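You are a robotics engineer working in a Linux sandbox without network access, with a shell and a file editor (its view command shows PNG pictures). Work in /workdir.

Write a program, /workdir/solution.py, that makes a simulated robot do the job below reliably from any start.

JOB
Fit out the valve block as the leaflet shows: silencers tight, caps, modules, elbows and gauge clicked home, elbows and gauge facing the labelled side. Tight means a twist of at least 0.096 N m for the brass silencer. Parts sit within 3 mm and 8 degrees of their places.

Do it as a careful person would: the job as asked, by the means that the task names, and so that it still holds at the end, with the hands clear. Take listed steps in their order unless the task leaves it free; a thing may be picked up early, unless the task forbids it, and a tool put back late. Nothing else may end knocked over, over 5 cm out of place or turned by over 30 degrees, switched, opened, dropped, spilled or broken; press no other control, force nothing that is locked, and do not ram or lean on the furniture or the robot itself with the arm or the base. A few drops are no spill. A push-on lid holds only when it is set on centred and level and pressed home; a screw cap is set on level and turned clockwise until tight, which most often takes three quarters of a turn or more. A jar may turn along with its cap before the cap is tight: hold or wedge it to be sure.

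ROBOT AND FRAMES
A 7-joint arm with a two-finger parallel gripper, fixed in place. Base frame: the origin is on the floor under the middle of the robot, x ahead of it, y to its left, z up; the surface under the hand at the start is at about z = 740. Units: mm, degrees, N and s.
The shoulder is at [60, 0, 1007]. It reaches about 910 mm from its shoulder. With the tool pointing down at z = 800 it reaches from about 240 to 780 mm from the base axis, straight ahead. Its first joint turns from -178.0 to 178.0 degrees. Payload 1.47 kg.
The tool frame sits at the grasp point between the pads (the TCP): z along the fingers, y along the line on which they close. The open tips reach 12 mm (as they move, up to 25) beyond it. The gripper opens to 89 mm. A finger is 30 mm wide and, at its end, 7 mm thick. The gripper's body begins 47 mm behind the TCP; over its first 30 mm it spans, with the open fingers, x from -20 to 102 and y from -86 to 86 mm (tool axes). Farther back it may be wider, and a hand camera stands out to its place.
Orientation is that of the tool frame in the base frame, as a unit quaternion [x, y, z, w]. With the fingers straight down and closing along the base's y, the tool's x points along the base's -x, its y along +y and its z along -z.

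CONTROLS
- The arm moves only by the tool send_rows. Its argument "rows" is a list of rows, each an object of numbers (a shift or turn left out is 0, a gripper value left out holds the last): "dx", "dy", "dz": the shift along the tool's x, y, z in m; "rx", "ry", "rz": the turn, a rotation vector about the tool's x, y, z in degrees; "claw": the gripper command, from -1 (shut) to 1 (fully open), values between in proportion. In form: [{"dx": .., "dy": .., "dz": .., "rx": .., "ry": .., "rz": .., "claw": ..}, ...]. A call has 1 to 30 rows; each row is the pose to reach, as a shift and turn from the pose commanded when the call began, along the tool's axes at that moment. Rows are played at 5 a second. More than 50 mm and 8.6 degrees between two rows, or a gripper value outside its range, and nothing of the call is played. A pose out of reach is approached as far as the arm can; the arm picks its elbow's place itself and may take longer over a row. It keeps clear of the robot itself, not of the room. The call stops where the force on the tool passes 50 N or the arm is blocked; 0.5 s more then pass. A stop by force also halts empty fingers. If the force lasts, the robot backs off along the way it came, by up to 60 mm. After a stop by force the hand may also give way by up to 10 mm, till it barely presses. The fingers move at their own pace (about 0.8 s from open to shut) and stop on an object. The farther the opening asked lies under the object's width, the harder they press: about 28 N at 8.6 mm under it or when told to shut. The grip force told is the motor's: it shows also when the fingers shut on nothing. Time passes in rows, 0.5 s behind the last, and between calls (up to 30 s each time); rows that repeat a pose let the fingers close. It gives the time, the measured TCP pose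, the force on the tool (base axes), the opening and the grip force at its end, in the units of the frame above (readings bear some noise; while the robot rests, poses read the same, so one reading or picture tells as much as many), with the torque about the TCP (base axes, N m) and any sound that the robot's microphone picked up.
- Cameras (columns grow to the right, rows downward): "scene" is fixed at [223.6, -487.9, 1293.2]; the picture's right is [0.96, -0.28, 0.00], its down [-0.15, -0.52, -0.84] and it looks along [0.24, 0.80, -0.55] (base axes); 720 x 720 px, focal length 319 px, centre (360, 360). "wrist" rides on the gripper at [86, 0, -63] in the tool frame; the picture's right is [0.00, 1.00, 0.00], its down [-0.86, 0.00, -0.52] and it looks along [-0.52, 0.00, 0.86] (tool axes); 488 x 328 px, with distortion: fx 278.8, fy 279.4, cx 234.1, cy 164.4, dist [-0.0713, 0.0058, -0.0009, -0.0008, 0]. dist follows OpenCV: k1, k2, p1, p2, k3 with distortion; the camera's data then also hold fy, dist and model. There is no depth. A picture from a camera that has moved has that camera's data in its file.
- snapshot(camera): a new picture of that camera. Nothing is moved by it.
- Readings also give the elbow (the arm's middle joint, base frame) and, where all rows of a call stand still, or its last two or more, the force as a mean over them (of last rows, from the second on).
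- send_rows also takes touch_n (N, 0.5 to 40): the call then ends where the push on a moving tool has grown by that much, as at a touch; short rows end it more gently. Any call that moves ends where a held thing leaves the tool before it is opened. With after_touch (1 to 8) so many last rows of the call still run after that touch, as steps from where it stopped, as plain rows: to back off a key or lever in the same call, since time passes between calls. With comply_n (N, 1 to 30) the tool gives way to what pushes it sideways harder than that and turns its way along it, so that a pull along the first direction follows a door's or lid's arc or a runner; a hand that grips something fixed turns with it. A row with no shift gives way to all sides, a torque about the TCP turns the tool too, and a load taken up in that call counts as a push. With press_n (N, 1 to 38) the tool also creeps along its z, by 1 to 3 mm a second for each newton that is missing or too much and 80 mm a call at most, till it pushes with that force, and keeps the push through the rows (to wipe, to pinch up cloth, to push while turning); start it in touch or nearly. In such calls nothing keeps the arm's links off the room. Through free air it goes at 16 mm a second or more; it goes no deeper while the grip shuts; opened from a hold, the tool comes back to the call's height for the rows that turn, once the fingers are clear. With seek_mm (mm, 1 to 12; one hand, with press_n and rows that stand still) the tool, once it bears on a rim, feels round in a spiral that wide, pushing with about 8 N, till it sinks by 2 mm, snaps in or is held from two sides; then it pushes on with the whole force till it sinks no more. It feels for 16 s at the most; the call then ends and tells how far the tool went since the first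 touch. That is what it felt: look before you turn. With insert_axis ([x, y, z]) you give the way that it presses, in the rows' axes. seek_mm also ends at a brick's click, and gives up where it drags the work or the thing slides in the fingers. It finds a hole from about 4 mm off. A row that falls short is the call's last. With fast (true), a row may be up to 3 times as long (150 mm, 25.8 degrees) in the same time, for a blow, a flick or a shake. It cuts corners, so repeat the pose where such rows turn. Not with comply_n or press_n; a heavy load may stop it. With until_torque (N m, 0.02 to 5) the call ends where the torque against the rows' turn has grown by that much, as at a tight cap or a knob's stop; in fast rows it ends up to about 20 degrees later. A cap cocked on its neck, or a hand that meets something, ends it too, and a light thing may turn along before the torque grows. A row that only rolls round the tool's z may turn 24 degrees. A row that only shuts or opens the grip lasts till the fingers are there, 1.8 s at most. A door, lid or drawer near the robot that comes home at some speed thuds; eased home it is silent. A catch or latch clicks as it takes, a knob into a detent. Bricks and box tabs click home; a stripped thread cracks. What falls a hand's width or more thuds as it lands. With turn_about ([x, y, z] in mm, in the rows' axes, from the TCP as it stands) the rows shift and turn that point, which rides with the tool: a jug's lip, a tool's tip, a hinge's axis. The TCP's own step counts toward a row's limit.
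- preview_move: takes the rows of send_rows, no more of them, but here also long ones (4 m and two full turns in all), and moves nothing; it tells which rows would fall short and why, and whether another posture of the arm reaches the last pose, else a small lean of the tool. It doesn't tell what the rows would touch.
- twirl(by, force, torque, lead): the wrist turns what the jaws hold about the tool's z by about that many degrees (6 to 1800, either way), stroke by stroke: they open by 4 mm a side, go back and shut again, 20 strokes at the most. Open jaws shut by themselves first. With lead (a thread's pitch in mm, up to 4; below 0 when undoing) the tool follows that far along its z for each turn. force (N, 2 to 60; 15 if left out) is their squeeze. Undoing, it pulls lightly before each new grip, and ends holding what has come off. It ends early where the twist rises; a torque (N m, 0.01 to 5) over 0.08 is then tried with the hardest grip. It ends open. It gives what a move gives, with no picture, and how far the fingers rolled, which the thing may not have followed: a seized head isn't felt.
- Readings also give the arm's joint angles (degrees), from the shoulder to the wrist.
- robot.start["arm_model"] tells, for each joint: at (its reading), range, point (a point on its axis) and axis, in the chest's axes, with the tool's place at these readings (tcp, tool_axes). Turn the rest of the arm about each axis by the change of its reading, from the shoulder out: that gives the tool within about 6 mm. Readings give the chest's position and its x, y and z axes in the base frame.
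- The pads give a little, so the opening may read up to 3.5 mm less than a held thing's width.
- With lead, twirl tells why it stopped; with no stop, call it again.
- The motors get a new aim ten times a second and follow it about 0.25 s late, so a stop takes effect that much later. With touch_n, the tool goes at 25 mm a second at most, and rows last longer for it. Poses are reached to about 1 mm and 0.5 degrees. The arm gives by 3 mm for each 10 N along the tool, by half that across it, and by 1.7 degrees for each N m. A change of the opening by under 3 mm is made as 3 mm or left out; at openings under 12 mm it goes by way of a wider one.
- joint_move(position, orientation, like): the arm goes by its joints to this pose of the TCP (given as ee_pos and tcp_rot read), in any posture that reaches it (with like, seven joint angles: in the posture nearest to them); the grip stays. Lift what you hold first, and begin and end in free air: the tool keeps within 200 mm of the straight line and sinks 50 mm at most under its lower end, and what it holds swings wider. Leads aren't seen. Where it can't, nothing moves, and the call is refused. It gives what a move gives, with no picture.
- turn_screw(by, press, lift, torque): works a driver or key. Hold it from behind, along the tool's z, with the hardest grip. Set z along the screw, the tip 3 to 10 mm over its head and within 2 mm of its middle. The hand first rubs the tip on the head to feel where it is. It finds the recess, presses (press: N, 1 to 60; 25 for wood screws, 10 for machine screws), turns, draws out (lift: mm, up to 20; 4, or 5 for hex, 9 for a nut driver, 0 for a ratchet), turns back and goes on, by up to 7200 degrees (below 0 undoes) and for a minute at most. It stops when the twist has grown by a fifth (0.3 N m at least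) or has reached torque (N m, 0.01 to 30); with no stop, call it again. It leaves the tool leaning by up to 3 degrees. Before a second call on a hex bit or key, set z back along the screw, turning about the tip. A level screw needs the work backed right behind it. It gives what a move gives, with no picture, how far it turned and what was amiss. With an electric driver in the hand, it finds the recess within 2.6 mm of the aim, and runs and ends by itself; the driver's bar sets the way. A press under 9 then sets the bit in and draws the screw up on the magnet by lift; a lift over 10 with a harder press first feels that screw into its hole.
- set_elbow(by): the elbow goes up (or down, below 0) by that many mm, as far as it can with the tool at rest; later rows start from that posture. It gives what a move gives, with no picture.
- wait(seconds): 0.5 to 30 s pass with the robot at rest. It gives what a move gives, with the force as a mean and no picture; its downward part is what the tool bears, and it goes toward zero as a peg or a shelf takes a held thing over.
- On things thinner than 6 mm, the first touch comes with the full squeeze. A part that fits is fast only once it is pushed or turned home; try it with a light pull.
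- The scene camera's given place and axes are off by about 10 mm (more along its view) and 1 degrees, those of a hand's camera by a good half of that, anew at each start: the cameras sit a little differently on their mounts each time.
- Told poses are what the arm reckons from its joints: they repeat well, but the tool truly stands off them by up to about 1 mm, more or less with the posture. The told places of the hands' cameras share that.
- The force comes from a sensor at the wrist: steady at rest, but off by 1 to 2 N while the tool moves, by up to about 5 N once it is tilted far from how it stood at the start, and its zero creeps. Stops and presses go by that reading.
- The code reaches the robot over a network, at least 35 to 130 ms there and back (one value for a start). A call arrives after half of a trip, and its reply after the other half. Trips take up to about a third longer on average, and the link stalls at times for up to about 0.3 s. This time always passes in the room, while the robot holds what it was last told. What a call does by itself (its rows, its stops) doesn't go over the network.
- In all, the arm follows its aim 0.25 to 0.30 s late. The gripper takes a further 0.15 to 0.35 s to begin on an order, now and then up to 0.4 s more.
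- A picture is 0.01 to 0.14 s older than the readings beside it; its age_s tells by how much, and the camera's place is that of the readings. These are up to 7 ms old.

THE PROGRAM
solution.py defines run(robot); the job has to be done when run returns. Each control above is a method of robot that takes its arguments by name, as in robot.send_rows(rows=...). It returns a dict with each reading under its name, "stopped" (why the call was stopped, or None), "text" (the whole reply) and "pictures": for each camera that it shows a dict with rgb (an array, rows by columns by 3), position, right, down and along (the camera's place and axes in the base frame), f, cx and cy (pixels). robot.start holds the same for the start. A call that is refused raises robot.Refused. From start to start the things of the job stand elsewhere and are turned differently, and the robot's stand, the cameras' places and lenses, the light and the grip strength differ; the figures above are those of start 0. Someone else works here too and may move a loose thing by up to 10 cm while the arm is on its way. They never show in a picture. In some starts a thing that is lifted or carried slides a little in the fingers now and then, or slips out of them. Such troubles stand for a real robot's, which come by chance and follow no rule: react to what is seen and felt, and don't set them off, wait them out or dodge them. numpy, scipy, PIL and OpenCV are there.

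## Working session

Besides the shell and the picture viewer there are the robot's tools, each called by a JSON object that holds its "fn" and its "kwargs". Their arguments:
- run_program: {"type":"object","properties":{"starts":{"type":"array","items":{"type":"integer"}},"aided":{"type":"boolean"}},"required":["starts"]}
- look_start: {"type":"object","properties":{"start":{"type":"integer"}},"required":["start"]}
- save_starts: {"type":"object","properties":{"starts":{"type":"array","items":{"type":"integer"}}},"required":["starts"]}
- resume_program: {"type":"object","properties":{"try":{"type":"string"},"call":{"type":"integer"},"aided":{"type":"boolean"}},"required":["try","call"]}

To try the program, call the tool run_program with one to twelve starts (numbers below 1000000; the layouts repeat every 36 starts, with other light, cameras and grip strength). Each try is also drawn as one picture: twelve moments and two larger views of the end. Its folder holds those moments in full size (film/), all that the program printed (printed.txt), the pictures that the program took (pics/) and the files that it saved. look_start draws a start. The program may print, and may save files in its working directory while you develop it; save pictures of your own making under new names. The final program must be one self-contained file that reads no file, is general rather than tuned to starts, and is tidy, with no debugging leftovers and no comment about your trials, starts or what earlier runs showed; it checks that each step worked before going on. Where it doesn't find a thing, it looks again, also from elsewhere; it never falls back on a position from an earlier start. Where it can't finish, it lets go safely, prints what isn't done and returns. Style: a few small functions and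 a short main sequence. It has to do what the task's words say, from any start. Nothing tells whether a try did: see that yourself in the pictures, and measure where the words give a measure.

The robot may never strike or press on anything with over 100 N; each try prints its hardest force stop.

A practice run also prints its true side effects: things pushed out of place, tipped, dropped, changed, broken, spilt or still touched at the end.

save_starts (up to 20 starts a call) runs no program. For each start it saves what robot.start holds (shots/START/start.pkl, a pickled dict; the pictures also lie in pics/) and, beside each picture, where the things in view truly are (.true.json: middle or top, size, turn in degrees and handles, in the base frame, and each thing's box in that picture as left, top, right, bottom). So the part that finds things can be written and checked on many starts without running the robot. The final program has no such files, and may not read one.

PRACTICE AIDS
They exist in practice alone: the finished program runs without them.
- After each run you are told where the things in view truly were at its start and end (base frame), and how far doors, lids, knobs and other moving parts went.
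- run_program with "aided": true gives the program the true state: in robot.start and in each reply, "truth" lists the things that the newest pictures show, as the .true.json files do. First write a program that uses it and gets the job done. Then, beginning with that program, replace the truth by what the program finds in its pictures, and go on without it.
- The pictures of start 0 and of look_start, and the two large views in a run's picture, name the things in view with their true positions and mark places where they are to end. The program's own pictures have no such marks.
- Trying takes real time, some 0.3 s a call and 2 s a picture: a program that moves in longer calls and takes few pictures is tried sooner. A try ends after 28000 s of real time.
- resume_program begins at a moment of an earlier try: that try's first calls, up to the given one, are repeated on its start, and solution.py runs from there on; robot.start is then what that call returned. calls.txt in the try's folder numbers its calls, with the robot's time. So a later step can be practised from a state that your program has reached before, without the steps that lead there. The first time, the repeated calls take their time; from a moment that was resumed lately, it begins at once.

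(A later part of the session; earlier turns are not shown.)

```bash
cd /workdir && cat src/g_plan.py src/h_handle.py
```

```text
# ---------------------------------------------------------------- choosing a grasp

STEEPEST = 61                       # the tool's greatest lean
PAD_OFFSETS = grid(np.arange(-21, 21.1, 1.5), [0], np.arange(-12, 26, 1.5))


@dataclass
class Plan:
    cost: float
    pinch: Pinch
    grasp: np.ndarray               # the tool's pose in the part's frame
    opening: float                  # with which the hand comes down
    goal: np.ndarray                # the part's pose when it is let go


def lean(T):
    """By how many degrees a tool's z is off straight down."""
    return np.degrees(np.arccos(np.clip(-T[2, 2], -1, 1)))


def shortage(room):
    """The cost of so little room under the fingertips."""
    return np.where(room > 1.3, 2 * np.maximum(3 - room, 0), np.inf)


def seat_goals(kind, seat):
    """The poses, with their costs, in which a part may be set into its seat."""
    perch = seat @ pose(kind.perch * Z if kind in PLUGS else (0, 0, 0))
    if kind in (ELBOW, GAUGE):
        return [(abs(yaw) / 10, perch @ turn(Z, yaw)) for yaw in sorted(range(-75, 76, 15), key=abs)]
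    return [(0, perch @ turn(Z, yaw)) for yaw in range(0, 360, max(30, 360 // kind.symmetry))]


def straddles(part):
    """Pinches that simply close on a resting part, or on its body alone, from any side."""
    shape, up = part.kind.shape, part.pose[2, :3]
    body = max(shape.solids, key=lambda points: ConvexHull(points).volume)
    pinches = []
    for corners, yaw in itertools.product((shape.corners, body), range(0, 180, 15)):
        closing = turn(Z, yaw)[:3, 0] @ part.pose[:3, :3]
        across = corners @ closing
        ends = corners[across < across.min() + 1.5], corners[across > across.max() - 1.5]
        left, right = (end.mean(0) for end in ends)
        apart = abs((right - left) @ np.cross(closing, up))
        if apart < 22:
            length = max(8, 0.8 * min(np.ptp(end @ up) for end in ends))
            pinches.append(Pinch((left + right) / 2, closing, np.ptp(across), up, length, apart + 4, sure=False))
    return pinches


class Approach:
    """A pinch with one direction of the tool, and all the ways in which the pads can lie on the part then."""

    def __init__(self, shape, pinch, roll, flip):
        self.shape, self.pinch, self.axes = shape, pinch, pinch.frame @ turn(Y, roll) @ turn(Z, flip)

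    @cached_property
    def origins(self):
        """The TCP in the approach's axes, for each offset of the patch from the pads' tips."""
        return PAD_OFFSETS - tip_reach(self.pinch.width) * Z

    @cached_property
    def costs(self):
        """The less of the patch lies between the pads, the higher; they may not touch what is wider than it."""
        x, _, z = (apply(inv(self.axes) @ self.pinch.frame, self.pinch.patch) - PAD_OFFSETS[:, None]).T
        inside = ramp(np.minimum(15.5 - abs(x), np.minimum(-z, 40 + z)), 0, 3).mean(0)
        corners = apply(inv(self.axes), self.shape.corners)
        x, _, z = (corners[abs(corners[:, 1]) > self.pinch.width / 2 + 0.6] - PAD_OFFSETS[:, None]).T
        blocked = ((abs(x) < 17) & (z < 1.5)).any(0)
        off_centre = 0.1 * abs(PAD_OFFSETS[:, 0]) + 0.05 * PAD_OFFSETS[:, 2]
        return np.where((inside > 0.2) & ~blocked, 40 * (1 - inside), np.inf) + off_centre

    def grasp(self, index):
        return self.axes @ pose(self.origins[index])

    def room(self, T, relief, opening):
        """For each offset, the clearance of the fingertips with the part at T."""
        tips = np.vstack([finger_tips(round(self.pinch.width)), finger_tips(round(opening))])
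        return relief.clearance(apply(T @ self.axes, self.origins[:, None] + tips))


class Planner:
    """Finds the best grasp with which a part can be taken where it is and let go at one of some goals."""

    def __init__(self, worker, part, whim=0):
        self.arm, self.bench, self.part = worker.arm, worker.bench, part
        self.whim, self.chance = whim, worker.chance        # the greater the whim, the more the choice varies
        self.relief, self.wide = worker.bench.relief(2, part), worker.bench.relief(15)
        self.bare = Relief(np.full_like(self.wide.heights, worker.bench.table), [], 0)

    def strain(self, tool):
        """The cost of coming down to the tool's pose with a stretched or a folded arm; infinite where it can't."""
        joints = self.arm.posture(tool)
        if joints is None or self.wide.clearance(self.arm.link_points(joints)) < 15:
            return np.inf
        rise = 60 - min(self.wide.clearance(apply(tool, hand_points(50))), 0)
        over = self.arm.posture(pose(rise * Z) @ tool)
        if over is None or abs(over - joints).max() > 60:
            return np.inf
        return max(0, (60 - over[3]) / 2, joints[3] - 155)

    def free(self, tool, width, opening):
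        return all(self.relief.clearance(apply(tool, hand_points(round(w)))) > 1 for w in (width, opening))

    def openings(self, T, approach):
        """For some openings of the hand: the cost of taking the part at T with each offset, and the opening."""
        axes = T @ approach.axes
        costs = np.where(self.arm.spans(apply(axes, approach.origins), axes[:3, 2]), approach.costs, np.inf)
        widths = ((approach.pinch.width + 2 * gap, extra) for gap, extra in ((7, 0), (4, 3), (2.5, 10)))
        return [(costs + shortage(approach.room(T, self.relief, width)) + extra, width) for width, extra in widths]

    def complete(self, T, approach, openings, goal):
        """The best plan with this approach and goal, or None."""
        width = approach.pinch.width
        extras = shortage(approach.room(goal, self.relief, width + 8))
        ranked = sorted((costs[i] + extras[i], i, opening)
                        for costs, opening in openings for i in np.argsort(costs + extras)[:4])
        for cost, index, opening in ranked:
            grasp = approach.grasp(index)
            if cost < np.inf and self.free(T @ grasp, width, opening) and self.free(goal @ grasp, width, width + 8):
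                cost += self.strain(goal @ grasp) + self.strain(T @ grasp)
                return Plan(cost, approach.pinch, grasp, opening, goal) if cost < np.inf else None
        return None

    def approaches(self, T, goal, pinches, upright):
        """The approaches that lean little enough both at T and at the goal, with their costs; the cheapest first."""
        pairs = []
        for pinch, roll, flip in itertools.product(pinches, range(0, 360, 5), (0, 180)):
            if abs((T @ pinch.frame)[2, 1]) <= 0.4:
                approach = Approach(self.part.kind.shape, pinch, roll, flip)
                first, last = lean(T @ approach.axes), lean(goal @ approach.axes)
                if first < STEEPEST and last < (21 if upright else STEEPEST):
                    cost = first / 10 + (2 * last if upright else last / 10) + 15 * (not pinch.sure)
                    pairs.append((cost + self.whim * self.chance.random(), approach))
        return sorted(pairs, key=lambda pair: pair[0])

    def best(self, T, goals, pinches, upright=False):
        """The best plan for the part at T. Goals are pairs of cost and pose; upright asks for a tool that points down there."""
        if not goals:
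            return None
        best, bound = None, np.inf
        for cost, approach in self.approaches(T, goals[0][1], pinches, upright):
            if cost + approach.costs.min() >= bound:
                continue
            openings = self.openings(T, approach)
            lowest = np.min([costs for costs, _ in openings], axis=0)
            lowest += shortage(approach.room(goals[0][1], self.bare, approach.pinch.width))
            least = cost + lowest.min()
            if least < bound:
                least += self.strain(T @ approach.grasp(lowest.argmin()))
            for extra, goal in goals:
                if least + extra < bound - 1 and self.arm.posture(goal @ approach.axes) is not None:
                    plan = self.complete(T, approach, openings, goal)
                    if plan and plan.cost + cost + extra < bound:
                        best, bound = plan, plan.cost + cost + extra
        return best and replace(best, cost=bound)

    @cached_property
    def spots(self):
        """Clear patches of the table in easy reach, as pairs of cost and place."""
        bench, part = self.bench, self.part
        spots = apply(bench.block, grid(range(-400, 401, 20), range(-170, 131, 20), [-BLOCK_HEIGHT]))
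        radius = np.linalg.norm((spots - self.arm.shoulder)[:, :2], axis=1)
        costs = np.linalg.norm(spots - part.centre, axis=1) / 60 + np.maximum(abs(radius - 460) - 120, 0) / 8
        for margin, price in ((int(part.kind.shape.radius) + 15, np.inf), (55, 4), (75, 2)):
            costs += np.where(bench.relief(margin, part).at(spots) > bench.table + 1, price, 0)
        chosen = []
        for index in np.argsort(costs):
            if costs[index] < np.inf and len(chosen) < 5 and all(np.linalg.norm(spots[index] - spots[i]) > 70 for i in chosen):
                chosen.append(index)
        return [(costs[index], spots[index]) for index in chosen]

    def table_goals(self, rest):
        return [(cost, pose(spot) @ turn(Z, yaw) @ rest) for cost, spot in self.spots for yaw in range(0, 360, 30)]

    def to_seat(self, T, seat):
        kind = self.part.kind
        return self.best(T, seat_goals(kind, seat), kind.pinches, upright=kind not in PLUGS)

    def stand_up(self, T):
        """A plan that stands the part up on the table or, if it is upside down, rolls it toward that."""
        kind, now = self.part.kind, T[2, :3]
        ups, pinches = [Z] * bool(now[2] < 0.8 and kind not in PLUGS), kind.pinches
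        if now[2] < -0.7:
            yaws = range(0, 360, max(60, 360 // kind.symmetry))
            ups = [apply(turn(Z, yaw), rest[2, :3]) for rest in kind.rests for yaw in yaws]
            ups = sorted((up for up in ups if -0.5 < up @ now < 0.9), key=lambda up: -up[2])
            pinches = pinches + straddles(self.part)
        rests = (kind.tipped(now, up, share) for up in ups for share in (1, 0.66, 0.83))
        plans = (self.best(T, self.table_goals(rest), pinches) for rest in rests if rest is not None)
        return next(filter(None, plans), None)

    def detour(self, seat):
        """A plan that sets the part down so that it can be stood up or brought to its seat from there."""
        kind, T = self.part.kind, self.part.pose
        goals, pinches = self.table_goals(kind.resting(kind.rest_at(T)[1])), kind.pinches + straddles(self.part)
        if not self.best(T, goals[::5], pinches):
            return None
        onward = ((cost, goal, self.to_seat(goal, seat) or self.stand_up(goal)) for cost, goal in goals[::2] + goals[1::2])
        useful = itertools.islice(((cost + plan.cost, goal) for cost, goal, plan in onward if plan), 5)
        return self.best(T, sorted(useful, key=lambda goal: goal[0]), pinches)

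    def aside(self):
        """A plan that sets the part on any free spot."""
        kind, T = self.part.kind, self.part.pose
        goals = [(cost, goal) for cost, goal in self.table_goals(kind.resting(kind.rest_at(T)[1]))
                 if np.linalg.norm((goal - T)[:2, 3]) > 50]
        return self.best(T, goals, kind.pinches + straddles(self.part))


# ---------------------------------------------------------------- taking and putting down

def levelled(kind, T, ground):
    """The pose, set flat on the ground if it all but rests there."""
    up = T[:3, :3] @ kind.rest_at(T)[1]
    flat = nudged_about(T, kind.shape.centre, np.r_[0, 0, 0, np.degrees(np.cross(up, Z))])
    drop = kind.bottom(flat) - ground
    return pose(-drop * Z) @ flat if up[2] > np.cos(np.radians(5)) and drop < 3.5 else T


def evidence(bench, part, pictures):
    return sum(bench.compare(picture, part).evidence for picture in pictures)


def likeliest(bench, part, poses, pictures):
    """The part in that of these poses, each fitted to the pictures, that agrees best with them."""
    rivals = [replace(part, pose=fitted(pictures, part.kind.shape, T, FREE, (6, 4, 3, 2, 2))) for T in poses]
    return max(rivals, key=lambda rival: evidence(bench, rival, pictures))


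def recognised(bench, part, pictures):
    """The part, or another of its colour, in the pose that explains the pictures best."""
    clearest = max(pictures, key=lambda picture: bench.compare(picture, part).visible)
    pixel = clearest.project(apply(part.pose, part.kind.mark))
    ground, found = bench.ground(clearest, pixel), []
    for kind in (kind for kind in KINDS if kind.colour == part.kind.colour):
        poses = [part.pose] * (kind is part.kind) + guesses(clearest, kind, kind.mark, pixel, ground, 4)
        found.append((likeliest(bench, replace(part, kind=kind), poses, pictures), poses))
    flat, poses = max(found, key=lambda entry: evidence(bench, entry[0], pictures))
    propped = likeliest(bench, flat, leanings(pictures, flat.kind.shape, poses), pictures)
    return propped if evidence(bench, propped, pictures) > 1.1 * evidence(bench, flat, pictures) else flat


def inspect(worker, part):
    """Views the part closely from two sides, and settles what it is and how it lies."""
    bench, kind = worker.bench, part.kind
    pictures = [worker.look(part.centre, worker.bearing(part.centre) + swerve, 35, 170) for swerve in (-45, 45)]
    bench.forget(part)
    seen = recognised(bench, part, pictures)
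    agreements = [bench.compare(picture, seen) for picture in pictures]
    shown = any(map(seen.kind.fits, agreements)) and all(map(seen.kind.may_fit, agreements))
    if shown and not bench.overlaps(seen, bench.parts):
        part.kind, part.pose = seen.kind, levelled(seen.kind, seen.pose, bench.table)
        part.sharpness = pictures[0].scale(part.centre)
        bench.parts.append(part)
    for picture in pictures:
        bench.take_in(picture, known=part)
    if part not in bench.parts or part.kind is not kind:
        raise Setback(f"the {kind.name} is not where it was seen")


def check_grip(worker):
    """Looks whether the held part has slid between the pads, as far as that shows: across the line of sight."""
    picture, shape = worker.photograph(), worker.held.kind.shape
    picture.camera = worker.told_camera @ worker.mount
    across = np.cross(unit(apply(worker.hold, shape.centre) - picture.eye), Y)
    slides = np.arange(-10, 10.1, 0.25)
    evidence = [match(picture, shape, pose(slide * across) @ worker.hold).evidence for slide in slides]
    slide = slides[np.argmax(evidence)]
    worker.hold = pose((slide - np.clip(slide, -2.25, 1.5)) * across) @ worker.hold


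def grasp(worker, part, plan):
    """Comes down over the part and closes on it."""
    arm = worker.arm
    if arm.glide(part.pose @ plan.grasp, 3, touch_n=7):
        raise Setback("the fingers met something")
    hold = inv(arm.tool) @ part.pose
    arm.grip(0)
    if abs(arm.opening - plan.pinch.width) > (2.5 if plan.pinch.sure else 0.5 * plan.pinch.width):
        raise Setback(f"the fingers did not close on the {part.kind.name} as planned")
    pinch = hold @ plan.pinch.frame
    squared = nudged(pinch, np.r_[0, -pinch[1, 3], 0, np.degrees(np.cross(pinch[:3, 1], np.sign(pinch[1, 1]) * Y))])
    worker.held, worker.hold, worker.taken_at = part, squared @ inv(plan.pinch.frame), arm.aim


def hover(worker, part, plan):
    worker.arm.grip(plan.opening)
    worker.travel(part.pose @ plan.grasp)
    worker.arm.glide(pose(30 * Z) @ part.pose @ plan.grasp)


def take(worker, part, plan):
    """Takes a loose part with the planned grasp, after a last look from just above it."""
    hover(worker, part, plan)
    kind, picture, before = part.kind, worker.photograph(), part.pose
    part.pose = fitted([picture], kind.shape, before)
    close = np.linalg.norm(part.centre - apply(before, kind.shape.centre)) < 3.5
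    if not close:                                   # a flat view says little about the distance
        part.pose = before
    if not (kind.may_fit if close else kind.fits)(worker.bench.compare(picture, part)):
        raise Setback(f"the {kind.name} has moved")
    worker.arm.glide(pose(30 * Z) @ part.pose @ plan.grasp)
    grasp(worker, part, plan)


def carry(worker, plan, height):
    """Brings the held part to this height over its goal; gives the tool's pose that sets it on the goal."""
    worker.travel(pose(height * Z) @ plan.goal @ inv(worker.hold))
    if plan.pinch.sure:
        check_grip(worker)
    tool = plan.goal @ inv(worker.hold)
    worker.arm.glide(pose(height * Z) @ tool)
    return tool


def let_go(worker):
    arm = worker.arm
    if worker.held:
        worker.held.pose, worker.held.sharpness = arm.tool @ worker.hold, 0
    arm.grip(max(arm.opening, 12) + 8)
    worker.held = worker.hold = None
    arm.shift(35 * Z)


def move(worker, part, plan):
    """Takes a loose part and puts it down on the table."""
    take(worker, part, plan)
    tool = carry(worker, plan, 8)
    worker.arm.lower(tool[2, 3] - 3, 5)
    if worker.arm.tool[2, 3] > tool[2, 3] + 7:
        raise Setback("the place is not free")
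    let_go(worker)
    part.pose = levelled(part.kind, part.pose, worker.bench.table)


def make_room(worker, wanted, whim):
    """Sets aside the nearest neighbour of a part that cannot be taken as it should, or else the part itself."""
    def distance(part):
        return np.linalg.norm(part.centre - wanted.centre) or 100

    for part in sorted((part for part in worker.bench.loose() if distance(part) <= 100), key=distance):
        inspect(worker, part)
        plan = Planner(worker, part, whim).aside()
        if plan:
            return move(worker, part, plan)
    raise Setback(f"there is no way to take the {wanted.kind.name}")


def recover(worker):
    """Leaves the hand empty, and looks what lies under it. A loose part that it holds goes back to where it was."""
    arm, bench, part = worker.arm, worker.bench, worker.held
    if part and not part.seated and arm.opening > 8:
        with suppress(Setback):
            worker.travel(worker.taken_at)
        with suppress(Setback):
            arm.lower(worker.taken_at[2, 3], 5)
    if part and arm.opening <= 8:                   # it has slipped out
        bench.forget(part)
    with suppress(Setback):
        let_go(worker)
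    with suppress(Setback):
        look_around(worker, np.r_[arm.tool[:2, 3], bench.table])
```

```bash
cd /workdir && cat src/i_fit.py src/e_bench.py
```

```text
# ---------------------------------------------------------------- fitting

TIGHT, SNUG = 0.13, 0.18            # N m; the twist that stays is somewhat less than the one that is reached
PITCH = 1
FEELERS = [(0, 0), (1.5, 0), (-1.5, 0), (0, 1.5), (0, -1.5), (3, 0), (-3, 0)]       # along and across the pads
LOOKS = [(survey, 0), (survey, 50), (comb, -45), (survey, -20), (comb, 90), (survey, 25), (comb, 10), (survey, -70)]


def search(worker, kind, looks):
    """The loose part of this kind that is handiest or lies on the block; takes the next of the looks while there is none."""
    def effort(part):
        on_block = part.centre[2] > worker.bench.block[2, 3]
        return np.linalg.norm(part.centre - worker.arm.tool[:3, 3]) + 150 * part.trouble - 300 * on_block

    while not (parts := [part for part in worker.bench.loose() if part.kind is kind]):
        look, swerve = next(looks, (None, 0))
        if look is None:
            raise Missing(f"no loose {kind.name} is to be seen")
        look(worker, swerve, kind)
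    return min(parts, key=effort)


def askew(part, seat):
    """By how many degrees the part is turned from the right way round."""
    step = 360 / part.kind.symmetry
    return 0 if part.kind in (SILENCER, CAP) else (heading((inv(seat) @ part.pose)[:3, 0]) + step / 2) % step - step / 2


def fetch(worker, kind, seat, looks, whim):
    """Takes a loose part so that it can go into the seat, after standing it up or bringing it nearer if need be."""
    for _ in range(6):
        part = search(worker, kind, looks)
        part.trouble += 1
        inspect(worker, part)
        planner = Planner(worker, part, whim)
        plan = planner.to_seat(part.pose, seat)
        if plan:
            take(worker, part, plan)
            return plan
        plan = planner.stand_up(part.pose) or planner.detour(seat)
        if plan:
            move(worker, part, plan)
            part.trouble -= 1
        else:
            make_room(worker, part, whim)
    raise Setback(f"no {kind.name} can be brought to its seat")


def insert(worker, plan, seat):
    """Sets the held part into its port, or on its stem or pin, and feels round for it if it bears on a rim."""
    arm, kind = worker.arm, worker.held.kind
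    plan.goal = pose((0, 0, seat[2, 3] - plan.goal[2, 3])) @ plan.goal
    tool = carry(worker, plan, kind.stroke + 6)
    across = unit(tool[:3, 1] * (1, 1, 0))
    for along, aside in FEELERS:
        arm.glide(pose(along * np.cross(across, Z) + aside * across + (kind.stroke + 6) * Z) @ tool)
        arm.lower(tool[2, 3] + kind.perch - 1.5, 9)
        short = arm.tool[2, 3] - tool[2, 3] - kind.perch
        if (kind not in PLUGS and short < 0.6 * (kind.stroke - kind.perch)) or (short < 4.5 and arm.confined()):
            worker.held.seated = True
            return
        arm.shift((tool[2, 3] + kind.stroke + 6 - arm.aim[2, 3]) * Z, 5)
    raise Setback(f"the {kind.name} does not go in")


def regrip(worker, part, seat):
    """Takes a part that stands in its seat from straight above, and turns it the right way round."""
    arm, kind, wrong = worker.arm, part.kind, askew(part, seat)
    height = max((part.pose - seat)[2, 3], 0)
    upright = seat @ turn(Z, heading((inv(seat) @ part.pose)[:3, 0]))
    part.pose = pose(height * Z) @ upright
    plan = Planner(worker, part).best(part.pose, [(0, upright @ turn(Z, -wrong))], kind.pinches, upright=True)
    if plan is None:
        raise Setback(f"there is no way to take the {kind.name} in its seat")
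    hover(worker, part, plan)
    grasp(worker, part, plan)
    steps = int(abs(wrong) / 20 + 0.95)
    for _ in range(steps):
        arm.glide(seat @ turn(Z, -wrong / steps) @ inv(seat) @ arm.aim)


def twirl(arm, by, torque):
    """Turns what the hand holds; gives the reason why it ended early, if it did."""
    stopped = arm.call("twirl", by=by, force=25, torque=torque, lead=PITCH)["stopped"]
    arm.aim = arm.tool
    return stopped


def screw(arm):
    """Turns what the hand holds until it is tight; tells whether it got so."""
    stopped = next(filter(None, (twirl(arm, 1200, TIGHT) for _ in range(3))), "")
    if "torque asked for" in stopped:
        twirl(arm, 60, SNUG)
    return "torque asked for" in stopped


def fasten(worker, seat):
    """Screws, lays or presses the held part home."""
    arm, kind = worker.arm, worker.held.kind
    height = (arm.tool @ worker.hold - seat)[2, 3]
    if kind is SILENCER:
        arm.push(height, 3)
        arm.latched = screw(arm)
    elif kind is COIL:
        arm.push(height + 4, 6)
        arm.latched = True
    elif not arm.latched:
        arm.push(height + 4, 36)


def occupant(worker, kind, seat, felt):
    """The part in the seat as two close views show it, however deep and turned; None if it is neither seen nor was felt."""
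    bench, part = worker.bench, Part(kind, seat @ pose(kind.perch * Z), seated=True)
    bench.parts = [other for other in bench.parts
                   if other.kind is not kind or np.linalg.norm((other.centre - part.centre)[:2]) > 22] + [part]
    pictures = [worker.look(part.centre, heading(seat[:3, 1]) + swerve, 40, 170) for swerve in (-40, 40)]
    bench.forget(part)
    tried = [seat @ pose(up * Z) @ turn(Z, yaw)
             for up in np.arange(0, kind.stroke, 3) for yaw in range(0, 360 // kind.symmetry, 12)]
    tried.sort(key=lambda T: -evidence(bench, replace(part, pose=T), pictures))
    part = likeliest(bench, part, tried[:3], pictures)
    if not any(map(kind.may_fit if felt else kind.fits, (bench.compare(picture, part) for picture in pictures))):
        return None
    bench.parts.append(part)
    return part


def sits(part, seat):
    """Whether the part is in its place."""
    right = seat @ turn(Z, heading((inv(seat) @ part.pose)[:3, 0]) - askew(part, seat))
    return np.linalg.norm(part.centre - apply(right, part.kind.shape.centre)) < 3.5 and abs(askew(part, seat)) < 5


def fit(worker, kind, seat):
    """Fits a part of this kind into the seat, and tries again after each setback; tells whether it is home."""
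    arm, looks, visited = worker.arm, iter(LOOKS), False
    for attempt in range(18):
        try:
            part = occupant(worker, kind, seat, arm.latched) if visited else None
            if part and arm.latched and sits(part, seat):
                return True
            if part:
                regrip(worker, part, seat)
            else:
                visited = False
                plan = fetch(worker, kind, seat, looks, whim=3 * attempt)
                visited, arm.latched = True, False
                insert(worker, plan, seat)
            if part or kind not in PLUGS:
                fasten(worker, seat)
            let_go(worker)
        except Missing as lack:
            print(f"Giving up: {lack}.")
            return False
        except Setback as setback:
            print(f"Trying again: {setback}.")
            recover(worker)
    return False


# ---------------------------------------------------------------- what is known of the bench

MAP_SIZE = 2000
MAP = pose((-600, -1000, 0))        # takes a cell of a map to the base frame
BOARD_HEIGHT = 15
PATCH_AREAS = {"black": (300, 9000), "gold": (90, 3000), "red": (60, 2000), "blue": (6, 260)}


@dataclass(eq=False)
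class Part:
    kind: Kind
    pose: np.ndarray
    sharpness: float = 0            # pixels per mm in the picture that its pose is from
    seated: bool = False
    trouble: int = 0                # how often it was tried in vain

    @property
    def centre(self):
        return apply(self.pose, self.kind.shape.centre)

    @property
    def solids(self):
        return [apply(self.pose, points) for points in self.kind.shape.solids]


class Relief:
    """The height of everything over the table, cell by cell, widened by a margin."""

    def __init__(self, ground, solids, margin):
        self.heights = ground.copy()
        for points in solids:
            outline = cv2.convexHull(self.cells(points).astype(np.int32))
            column, row, width, depth = cv2.boundingRect(outline)
            patch = np.zeros((depth, width), np.float32)
            cv2.fillConvexPoly(patch, outline - (column, row), float(points[:, 2].max()))
            under = self.heights[row:row + depth, column:column + width]
            np.maximum(under, patch, out=under)
        self.heights = cv2.dilate(self.heights, np.ones((2 * margin + 1,) * 2))

    @staticmethod
    def cells(points):
        return np.clip(np.rint(points[..., :2] - MAP[:2, 3]).astype(int), 0, MAP_SIZE - 1)

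    def at(self, points):
        cells = self.cells(points)
        return self.heights[cells[..., 1], cells[..., 0]]

    def clearance(self, points):
        """By how much the lowest of the points stands over what is under it."""
        return (points[..., 2] - self.at(points)).min(-1)


class Bench:
    """The block, the leaflet, the fitting board and the parts, as far as they were seen."""

    def __init__(self, shoulder):
        self.block = self.leaflet = None
        self.column = rod(80, TABLE, shoulder[2] + 20, at=(*shoulder[:2], 0))
        self.board = np.zeros((MAP_SIZE, MAP_SIZE), bool)
        self.parts = []

    @property
    def table(self):
        return TABLE if self.block is None else self.block[2, 3] - BLOCK_HEIGHT

    def loose(self):
        return [part for part in self.parts if not part.seated]

    def forget(self, part):
        self.parts = [other for other in self.parts if other is not part]

    def fixtures(self):
        """Shape and pose of all that stays where it is."""
        things = [(BLOCK, self.block), (LEAFLET, self.leaflet)]
        return ([(shape, T) for shape, T in things if T is not None]
                + [(part.kind.shape, part.pose) for part in self.parts if part.seated])

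    def relief(self, margin, without=None):
        if self.leaflet is None:        # it may stand anywhere
            return Relief(np.full(self.board.shape, TABLE + 270, np.float32), [self.column], margin)
        solids = [apply(self.block, points) for points in BLOCK.solids]
        solids += [points for part in self.parts if part is not without for points in part.solids]
        solids += [apply(self.leaflet, points) for points in LEAFLET_STEPS]
        return Relief(np.float32(self.table + BOARD_HEIGHT * self.board), solids + [self.column], margin)

    def ground(self, picture, pixel):
        """The height of the surface on which a part that shows at this pixel rests."""
        x, y, _ = apply(inv(self.block), picture.onto(pixel, self.block[2, 3] + 10))
        if abs(x) < 160 and abs(y) < 55:
            return self.block[2, 3]
        column, row = Relief.cells(picture.onto(pixel, self.table + BOARD_HEIGHT + 10))
        return self.table + BOARD_HEIGHT * self.board[row, column]

    def in_work_area(self, point):
        x, y, _ = apply(inv(self.block), point)
        return abs(x) < 635 and -248 < y < 420

    def overlaps(self, part, others):
        """Whether the part reaches well into the block, the leaflet or one of the others."""
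        inner = apply(part.pose, part.kind.shape.faces[:, 0] - 3 * part.kind.shape.faces[:, 1])
        things = [(BLOCK, self.block), (LEAFLET_STAND, self.leaflet)] + [(other.kind.shape, other.pose) for other in others]
        return any((shape.distance(apply(inv(T), inner)) < -0.8).mean() > 0.15 for shape, T in things
                   if np.linalg.norm(apply(T, shape.centre) - part.centre) < shape.radius + part.kind.shape.radius)

    def cover(self, part):
        """What may hide the part."""
        near = [other for other in self.parts if other is not part and np.linalg.norm(other.centre - part.centre) < 90]
        return [(BLOCK, self.block)] + [(other.kind.shape, other.pose) for other in near]

    def compare(self, picture, part):
        return match(picture, part.kind.shape, part.pose, self.cover(part))

    def take_in(self, picture, known=None):
        """Brings the board and the loose parts, but for a known one, up to date as far as the picture shows them."""
        self._note_board(picture)
        for part in self.loose():
            if part is not known:
                self._follow(picture, part)
        for colour, (least, most) in PATCH_AREAS.items():
            patches = np.uint8((picture.maps[..., COLOURS.index(colour)] > 0.5) & ~self._explained(picture))
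            for pixel in self._middles(picture, opened(patches, 7) if colour == "black" else patches, least, most):
                self._identify(picture, pixel, [(kind, kind.mark) for kind in KINDS if kind.colour == colour], 0.8)

    def rummage(self, picture, kind):
        """Tries a part of this kind on all that stands out and is not explained, whatever its colour."""
        odd = np.abs(np.log((picture.rgb + 10.0) / (cv2.medianBlur(picture.rgb, 75) + 10.0))).max(2) > 0.13
        patches = closed(np.uint8(odd & ~self._explained(picture)), 3)
        for pixel in self._middles(picture, opened(patches, 5), 70, 5000):
            self._identify(picture, pixel, [(kind, kind.shape.centre)], 0.45)

    def _note_board(self, picture):
        fixed = picture.mask([apply(T, points) for shape, T in self.fixtures() for points in shape.solids], 4)
        blue = np.uint8((picture.maps[..., COLOURS.index("blue")] > 0.6) & ~fixed)
        level = pose((0, 0, self.table + BOARD_HEIGHT)) @ MAP
        board = closed(opened(picture.plan_view(blue, level, MAP_SIZE), 17), 45)
        seen = picture.plan_view(np.uint8(picture.valid & ~fixed), level, MAP_SIZE)
        radius = int(1.3 * (picture.eye[2] - self.table))
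        near = cv2.circle(np.zeros_like(seen), Relief.cells(picture.eye).tolist(), radius, 1, -1)
        self.board = np.where(cv2.erode(seen, np.ones((19, 19))) & near, board > 0, self.board)

    def _follow(self, picture, part):
        """Refits a known part, or forgets it if it is no longer there."""
        sharpness, before = picture.scale(part.centre), self.compare(picture, part)
        if before.visible < 0.75 or sharpness < 0.7:
            return
        old = part.pose
        part.pose = fitted([picture], part.kind.shape, slid(picture, part.kind.shape, old, 4)[1])
        if not part.kind.fits(self.compare(picture, part)):
            self.forget(part)
        elif sharpness < 0.8 * part.sharpness and part.kind.fits(before):
            part.pose = old
        else:
            part.sharpness = sharpness

    def _explained(self, picture):
        """The pixels of all that is known, but for the block's top."""
        top = picture.mask([apply(self.block, box(-158, 158, -53, 53, 0, 0))], 0)
        block = picture.mask([apply(self.block, points) for points in BLOCK.solids], 2) & ~top
        parts = picture.mask([points for part in self.parts for points in part.solids], 4)
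        return block | parts | picture.mask([apply(self.leaflet, LEAFLET_PRINT)], 0) | ~picture.valid

    def _middles(self, picture, patches, least, most):
        """The middles of the patches whose area, in mm squared, lies between these."""
        _, _, sizes, middles = cv2.connectedComponentsWithStats(patches)
        for size, pixel in zip(sizes[1:, 4], middles[1:]):
            point = picture.onto(pixel, self.table + 10)
            sharpness = picture.scale(point)
            if sharpness > 0.55 and least < size / sharpness ** 2 < most and self.in_work_area(point):
                yield pixel

    def _identify(self, picture, pixel, suspects, visible):
        """Adds the part that best explains a patch, if enough of it shows; suspects are pairs of a kind and its point there."""
        ground = self.ground(picture, pixel)
        found = [Part(kind, fitted([picture], kind.shape, T)) for kind, point in suspects
                 for T in guesses(picture, kind, point, pixel, ground)]
        part = max((part for part in found if not self.overlaps(part, self.parts)), default=None,
                   key=lambda part: self.compare(picture, part).evidence * (0.85 if part.kind.rest_at(part.pose)[0] else 1))
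        agreement = part and self.compare(picture, part)
        if part and part.kind.fits(agreement) and agreement.visible > visible:
            part.sharpness = picture.scale(part.centre)
            self.parts.append(part)
```

```bash
cd /workdir && cat src/z_dev.py dev.py sub.py; cat tmp/summ.sh; ls runs/021_start20 runs/021_start20/pics | head -20
```

```text
# ---- DEV
import pickle, time, traceback
np.set_printoptions(precision=2, suppress=True, linewidth=200)
LOG = []
_photo = Worker.photograph
def photograph(self):
    shot = self.arm.robot.snapshot(camera="wrist")
    p = Picture(shot["pictures"]["wrist"], self.arm.tool, self.arm.opening, self.mount)
    b = self.bench
    rec = dict(shot=shot["pictures"]["wrist"], tool=self.arm.tool, opening=self.arm.opening, mount=self.mount, block=b.block, leaflet=b.leaflet,
               parts=[(q.kind.name, q.pose, q.seated, q.sharpness) for q in b.parts], hold=self.hold, held=self.held and self.held.kind.name, truth=shot.get('truth'), t=self.arm.reply['t'], joints=self.arm.joints, board=__import__('zlib').compress(np.packbits(b.board).tobytes()),
               where=[f.name for f in traceback.extract_stack()[-5:-1]])
    p.number = len(LOG); LOG.append(1)
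    with open('log.pkl', 'ab') as f: pickle.dump(rec, f)
    return p
Worker.photograph = photograph
_call = Arm.call
STD = ('t','ee_pos','tcp_rot','force','wrist_torque','grip_width','grip_force','joint angles','elbow','chest position','chest axes','mean force')
def call(self, control, **a):
    try: r = _call(self, control, **a)
    except Setback as e:
        with open('trace.txt', 'a') as f: print('REFUSED', control, e, a, file=f)
        raise
    extra = [l for l in r['text'].split('\n') if l.split(':')[0] not in STD and not l.startswith("joints allow")]
    o = {k: v for k, v in a.items() if k not in ('rows', 'position', 'orientation', 'like')}
    if 'like' in a: o['dq'] = np.round(np.array(r['joint angles']) - a['like']).astype(int).tolist()
    if 'rows' in a: o['n'] = len(a['rows']); o['last'] = [round(v * (1000 if k[0] == 'd' else 1), 1) for k, v in a['rows'][-1].items()]
    with open('trace.txt', 'a') as f:
        if 'heard' in r['text']: ev([l for l in extra if 'heard' in l])
        print(r['t'], 'p%d' % len(LOG), traceback.extract_stack()[-3].name, control, o, r['ee_pos'], 'F', r['force'], 'T', r['wrist_torque'], 'w', r['grip_width'], r['grip_force'], r['stopped'] or '', extra or '', file=f)
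    return r
Arm.call = call
# EVENTS
WK=[]
_init=Worker.__init__
def init(self,robot): _init(self,robot); WK.append(self)
Worker.__init__=init
def ev(*a):
    with open('events.txt','a') as f: print('%.0f p%d'%(WK[0].arm.reply['t'],len(LOG)),*a,file=f)
_print=print
def print(*a,**k):
    if 'file' not in k: ev('PRINT',*a)
    else: _print(*a,**k)
def inblock(T):
    b=inv(WK[0].bench.block)@T; return '%s %s'%(b[:3,3].round(1),rotvec(b).round(1))
def heldat():
    w=WK[0]; return (inblock(w.arm.tool@w.hold) if w.hold is not None else 'tcp '+inblock(w.arm.tool))+' w%.1f'%w.arm.opening
def wrap(owner,name,after,before=None):
    f=globals()[name] if owner is None else getattr(owner,name)
    def g(*a,**k):
        b=before(*a,**k) if before else None; t=time.process_time()
        r=f(*a,**k); ev(name,after(r,b,*a,**k),*(['(%.0fs)'%(time.process_time()-t)] if name=='best' else [])); return r
    if owner is None: globals()[name]=g
    else: setattr(owner,name,g)
wrap(None,'calibrate',lambda r,b,w,*a:(w.bench.block[:3,3],heading(w.bench.block[:3,0]).round(2),w.mount[:3,3]))
wrap(None,'survey',lambda r,b,w,*a:[sum(p.kind is k for p in w.bench.loose()) for k in KINDS])
wrap(None,'comb',lambda r,b,w,*a:[sum(p.kind is k for p in w.bench.loose()) for k in KINDS])
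wrap(None,'look_around',lambda r,b,w,*a:[sum(p.kind is k for p in w.bench.loose()) for k in KINDS])
wrap(None,'inspect',lambda r,b,w,p:'%s %s up %s yaw %.0f'%(p.kind.name,p.centre.round(1),p.pose[2,:3],heading(p.pose[:3,0])))
wrap(Planner,'detour',lambda r,b,*a:'%s (%.0fs)'%(bool(r),time.process_time()-b),lambda *a:time.process_time())
wrap(Planner,'aside',lambda r,b,*a:bool(r))
wrap(None,'hover',lambda x,b,w,p,r:'cost %.0f w%.1f open %.0f sure %d lean %.0f %.0f goal %s'%(r.cost,r.pinch.width,r.opening,r.pinch.sure,lean(p.pose@r.grasp),lean(r.goal@r.grasp),inblock(r.goal)))
wrap(None,'grasp',lambda r,b,*a:heldat())
def _d(r,b,w):
    c=pose(w.held.kind.shape.centre); return '%s %s'%((w.hold@c-b@c)[:3,3],rotvec(w.hold@inv(b)).round(1))
wrap(None,'check_grip',_d,lambda w:w.hold)
wrap(Arm,'lower',lambda r,b,*a:'%s %s'%(r,heldat()))
wrap(Arm,'push',lambda r,b,s,*a:'%s %s %s'%(np.round(a,1),s.latched,heldat()))
wrap(None,'screw',lambda r,b,*a:'%s %s'%(r,heldat()))
wrap(Arm,'confined',lambda r,b,*a:r)
wrap(None,'occupant',lambda r,b,w,k,seat,felt:r and '%s %s'%((inv(seat)@r.pose)[:3,3],rotvec(inv(seat)@r.pose).round(1)))
wrap(None,'fit',lambda r,b,w,k,seat:'======== %s %s'%(k.name,r))
_run=run
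def run(robot):
    try: _run(robot)
    except Exception: ev(traceback.format_exc())
import os; os.environ['OMP_NUM_THREADS']=os.environ['OPENBLAS_NUM_THREADS']='1'
import glob,pickle,json,time
for f in sorted(glob.glob('/workdir/src/[a-y]_*.py')): exec(compile(open(f).read(),f,'exec'))
np.set_printoptions(precision=2,suppress=True,linewidth=180)
def toolof(r): return pose(r['ee_pos'],Rotation.from_quat(r['tcp_rot']).as_matrix())
def draw(pic,items,zoom=2,centre=None,half=60):
    if centre is None: M=np.array([[zoom,0,0],[0,zoom,0]],float); size=(int(CANVAS[0]*zoom),int(CANVAS[1]*zoom))
    else:
        c=pic.project(np.array(centre,float)).round(); M=np.array([[zoom,0,zoom*(half-c[0])],[0,zoom,zoom*(half-c[1])]],float); size=(int(2*half*zoom),)*2
    im=pic.rgb.copy(); im[~pic.valid]=im[~pic.valid]//2+np.array([0,0,40],np.uint8)
    im=cv2.warpAffine(im,M,size,flags=cv2.INTER_CUBIC)[...,::-1]; im=(255*(im/255)**0.7).astype(np.uint8).copy()
    for k,(shape,T,*col) in enumerate(items):
        P,D=shape.seen_edges(apply(inv(T),pic.eye))
        for u in np.clip(pic.project(apply(T,P))@M[:,:2].T+M[:,2],-9999,9999): cv2.circle(im,tuple(map(int,u*8)),6,col[0] if col else (0,255,0),-1,cv2.LINE_AA,3)
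    return im[::-1,::-1].copy()
def label(im,t,y=14): cv2.putText(im,str(t),(3,y),0,0.45,(0,255,255),1); return im
def sheet(ims,cols,name='/workdir/tmp/a.png'):
    ims=list(ims)
    while len(ims)%cols: ims.append(ims[0]*0)
    cv2.imwrite(name,np.vstack([np.hstack(ims[i:i+cols]) for i in range(0,len(ims),cols)]))
def yawof(T): return np.degrees(np.arctan2(T[1,0],T[0,0]))
def startpic(s):
    d=pickle.load(open(f'/workdir/shots/{s}/start.pkl','rb')); return Picture(d['pictures']['wrist'],toolof(d),d['grip_width'],np.eye(4))
def truth(s):
    th={}
    for c in ('scene','wrist'):
        for t in json.load(open(f'/workdir/shots/{s}/pics/000_{c}.true.json'))['things']: th[(t['name'],tuple(t['centre']))]=t
    return list(th.values())
if os.path.exists('/workdir/tmp/a.png'): os.remove('/workdir/tmp/a.png')
KN={k.name:k for k in KINDS}
def load(run):
    out=[]
    with open(glob.glob(f'/workdir/runs/{run}*/log.pkl')[0],'rb') as f:
        while True:
            try: out.append(pickle.load(f))
            except EOFError: return out
def pic(r,mount=None): return Picture(r['shot'],r['tool'],r['opening'],r['mount'] if mount is None else mount)
class FakeRobot:
    def __init__(s,n): s.start=pickle.load(open(f'/workdir/shots/{n}/start.pkl','rb'))
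def workerat(run,n):
    s=int(run.split('start')[1])%36; L=load(run); r=L[n]
    w=Worker(FakeRobot(s)); w.mount=r['mount']; B=w.bench; B.block=r['block']; B.leaflet=r['leaflet']
    B.parts=[Part(KN[q[0]],q[1],q[3],q[2]) for q in r['parts']]
    w.arm.tool=w.arm.aim=r['tool']; w.arm.opening=r['opening']; w.arm.joints=r.get('joints') if 'joints' in r else w.arm.posture(r['tool'])
    if 'board' in r: B.board=np.unpackbits(np.frombuffer(__import__('zlib').decompress(r['board']),np.uint8)).reshape(B.board.shape)>0
    return w,L
def sub(f,a,b,n=1):
    import glob
    f=glob.glob('/workdir/src/'+f+'_*.py')[0] if len(f)==1 else f
    s=open(f).read(); assert a in s,(f,a); open(f,'w').write(s.replace(a,b) if n==0 else s.replace(a,b,n))
def cut(f,start,end,new):
    import glob
    f=glob.glob('/workdir/src/'+f+'_*.py')[0]
    s=open(f).read(); i=s.index(start); j=len(s) if end is None else s.index(end,i+1); open(f,'w').write(s[:i]+new+s[j:])
for d in runs/$1_start*; do echo "== $d: $(grep -c 'fit =====.*True' $d/events.txt)"; grep -h -E "PRINT|pop|crack|thud|Traceback|Error" $d/events.txt | cut -d' ' -f3- | sed 's/PRINT //; s/Trying again: //' | sort | uniq -c | sort -rn | cut -c1-120; done
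runs/021_start20:
calls.txt
film
film.png
pics
printed.txt
solution.py

runs/021_start20/pics:
000_scene.json
000_scene.png
000_wrist.json
000_wrist.png
005_wrist.json
005_wrist.png
012_wrist.json
012_wrist.png
018_wrist.json
018_wrist.png
025_wrist.json
```

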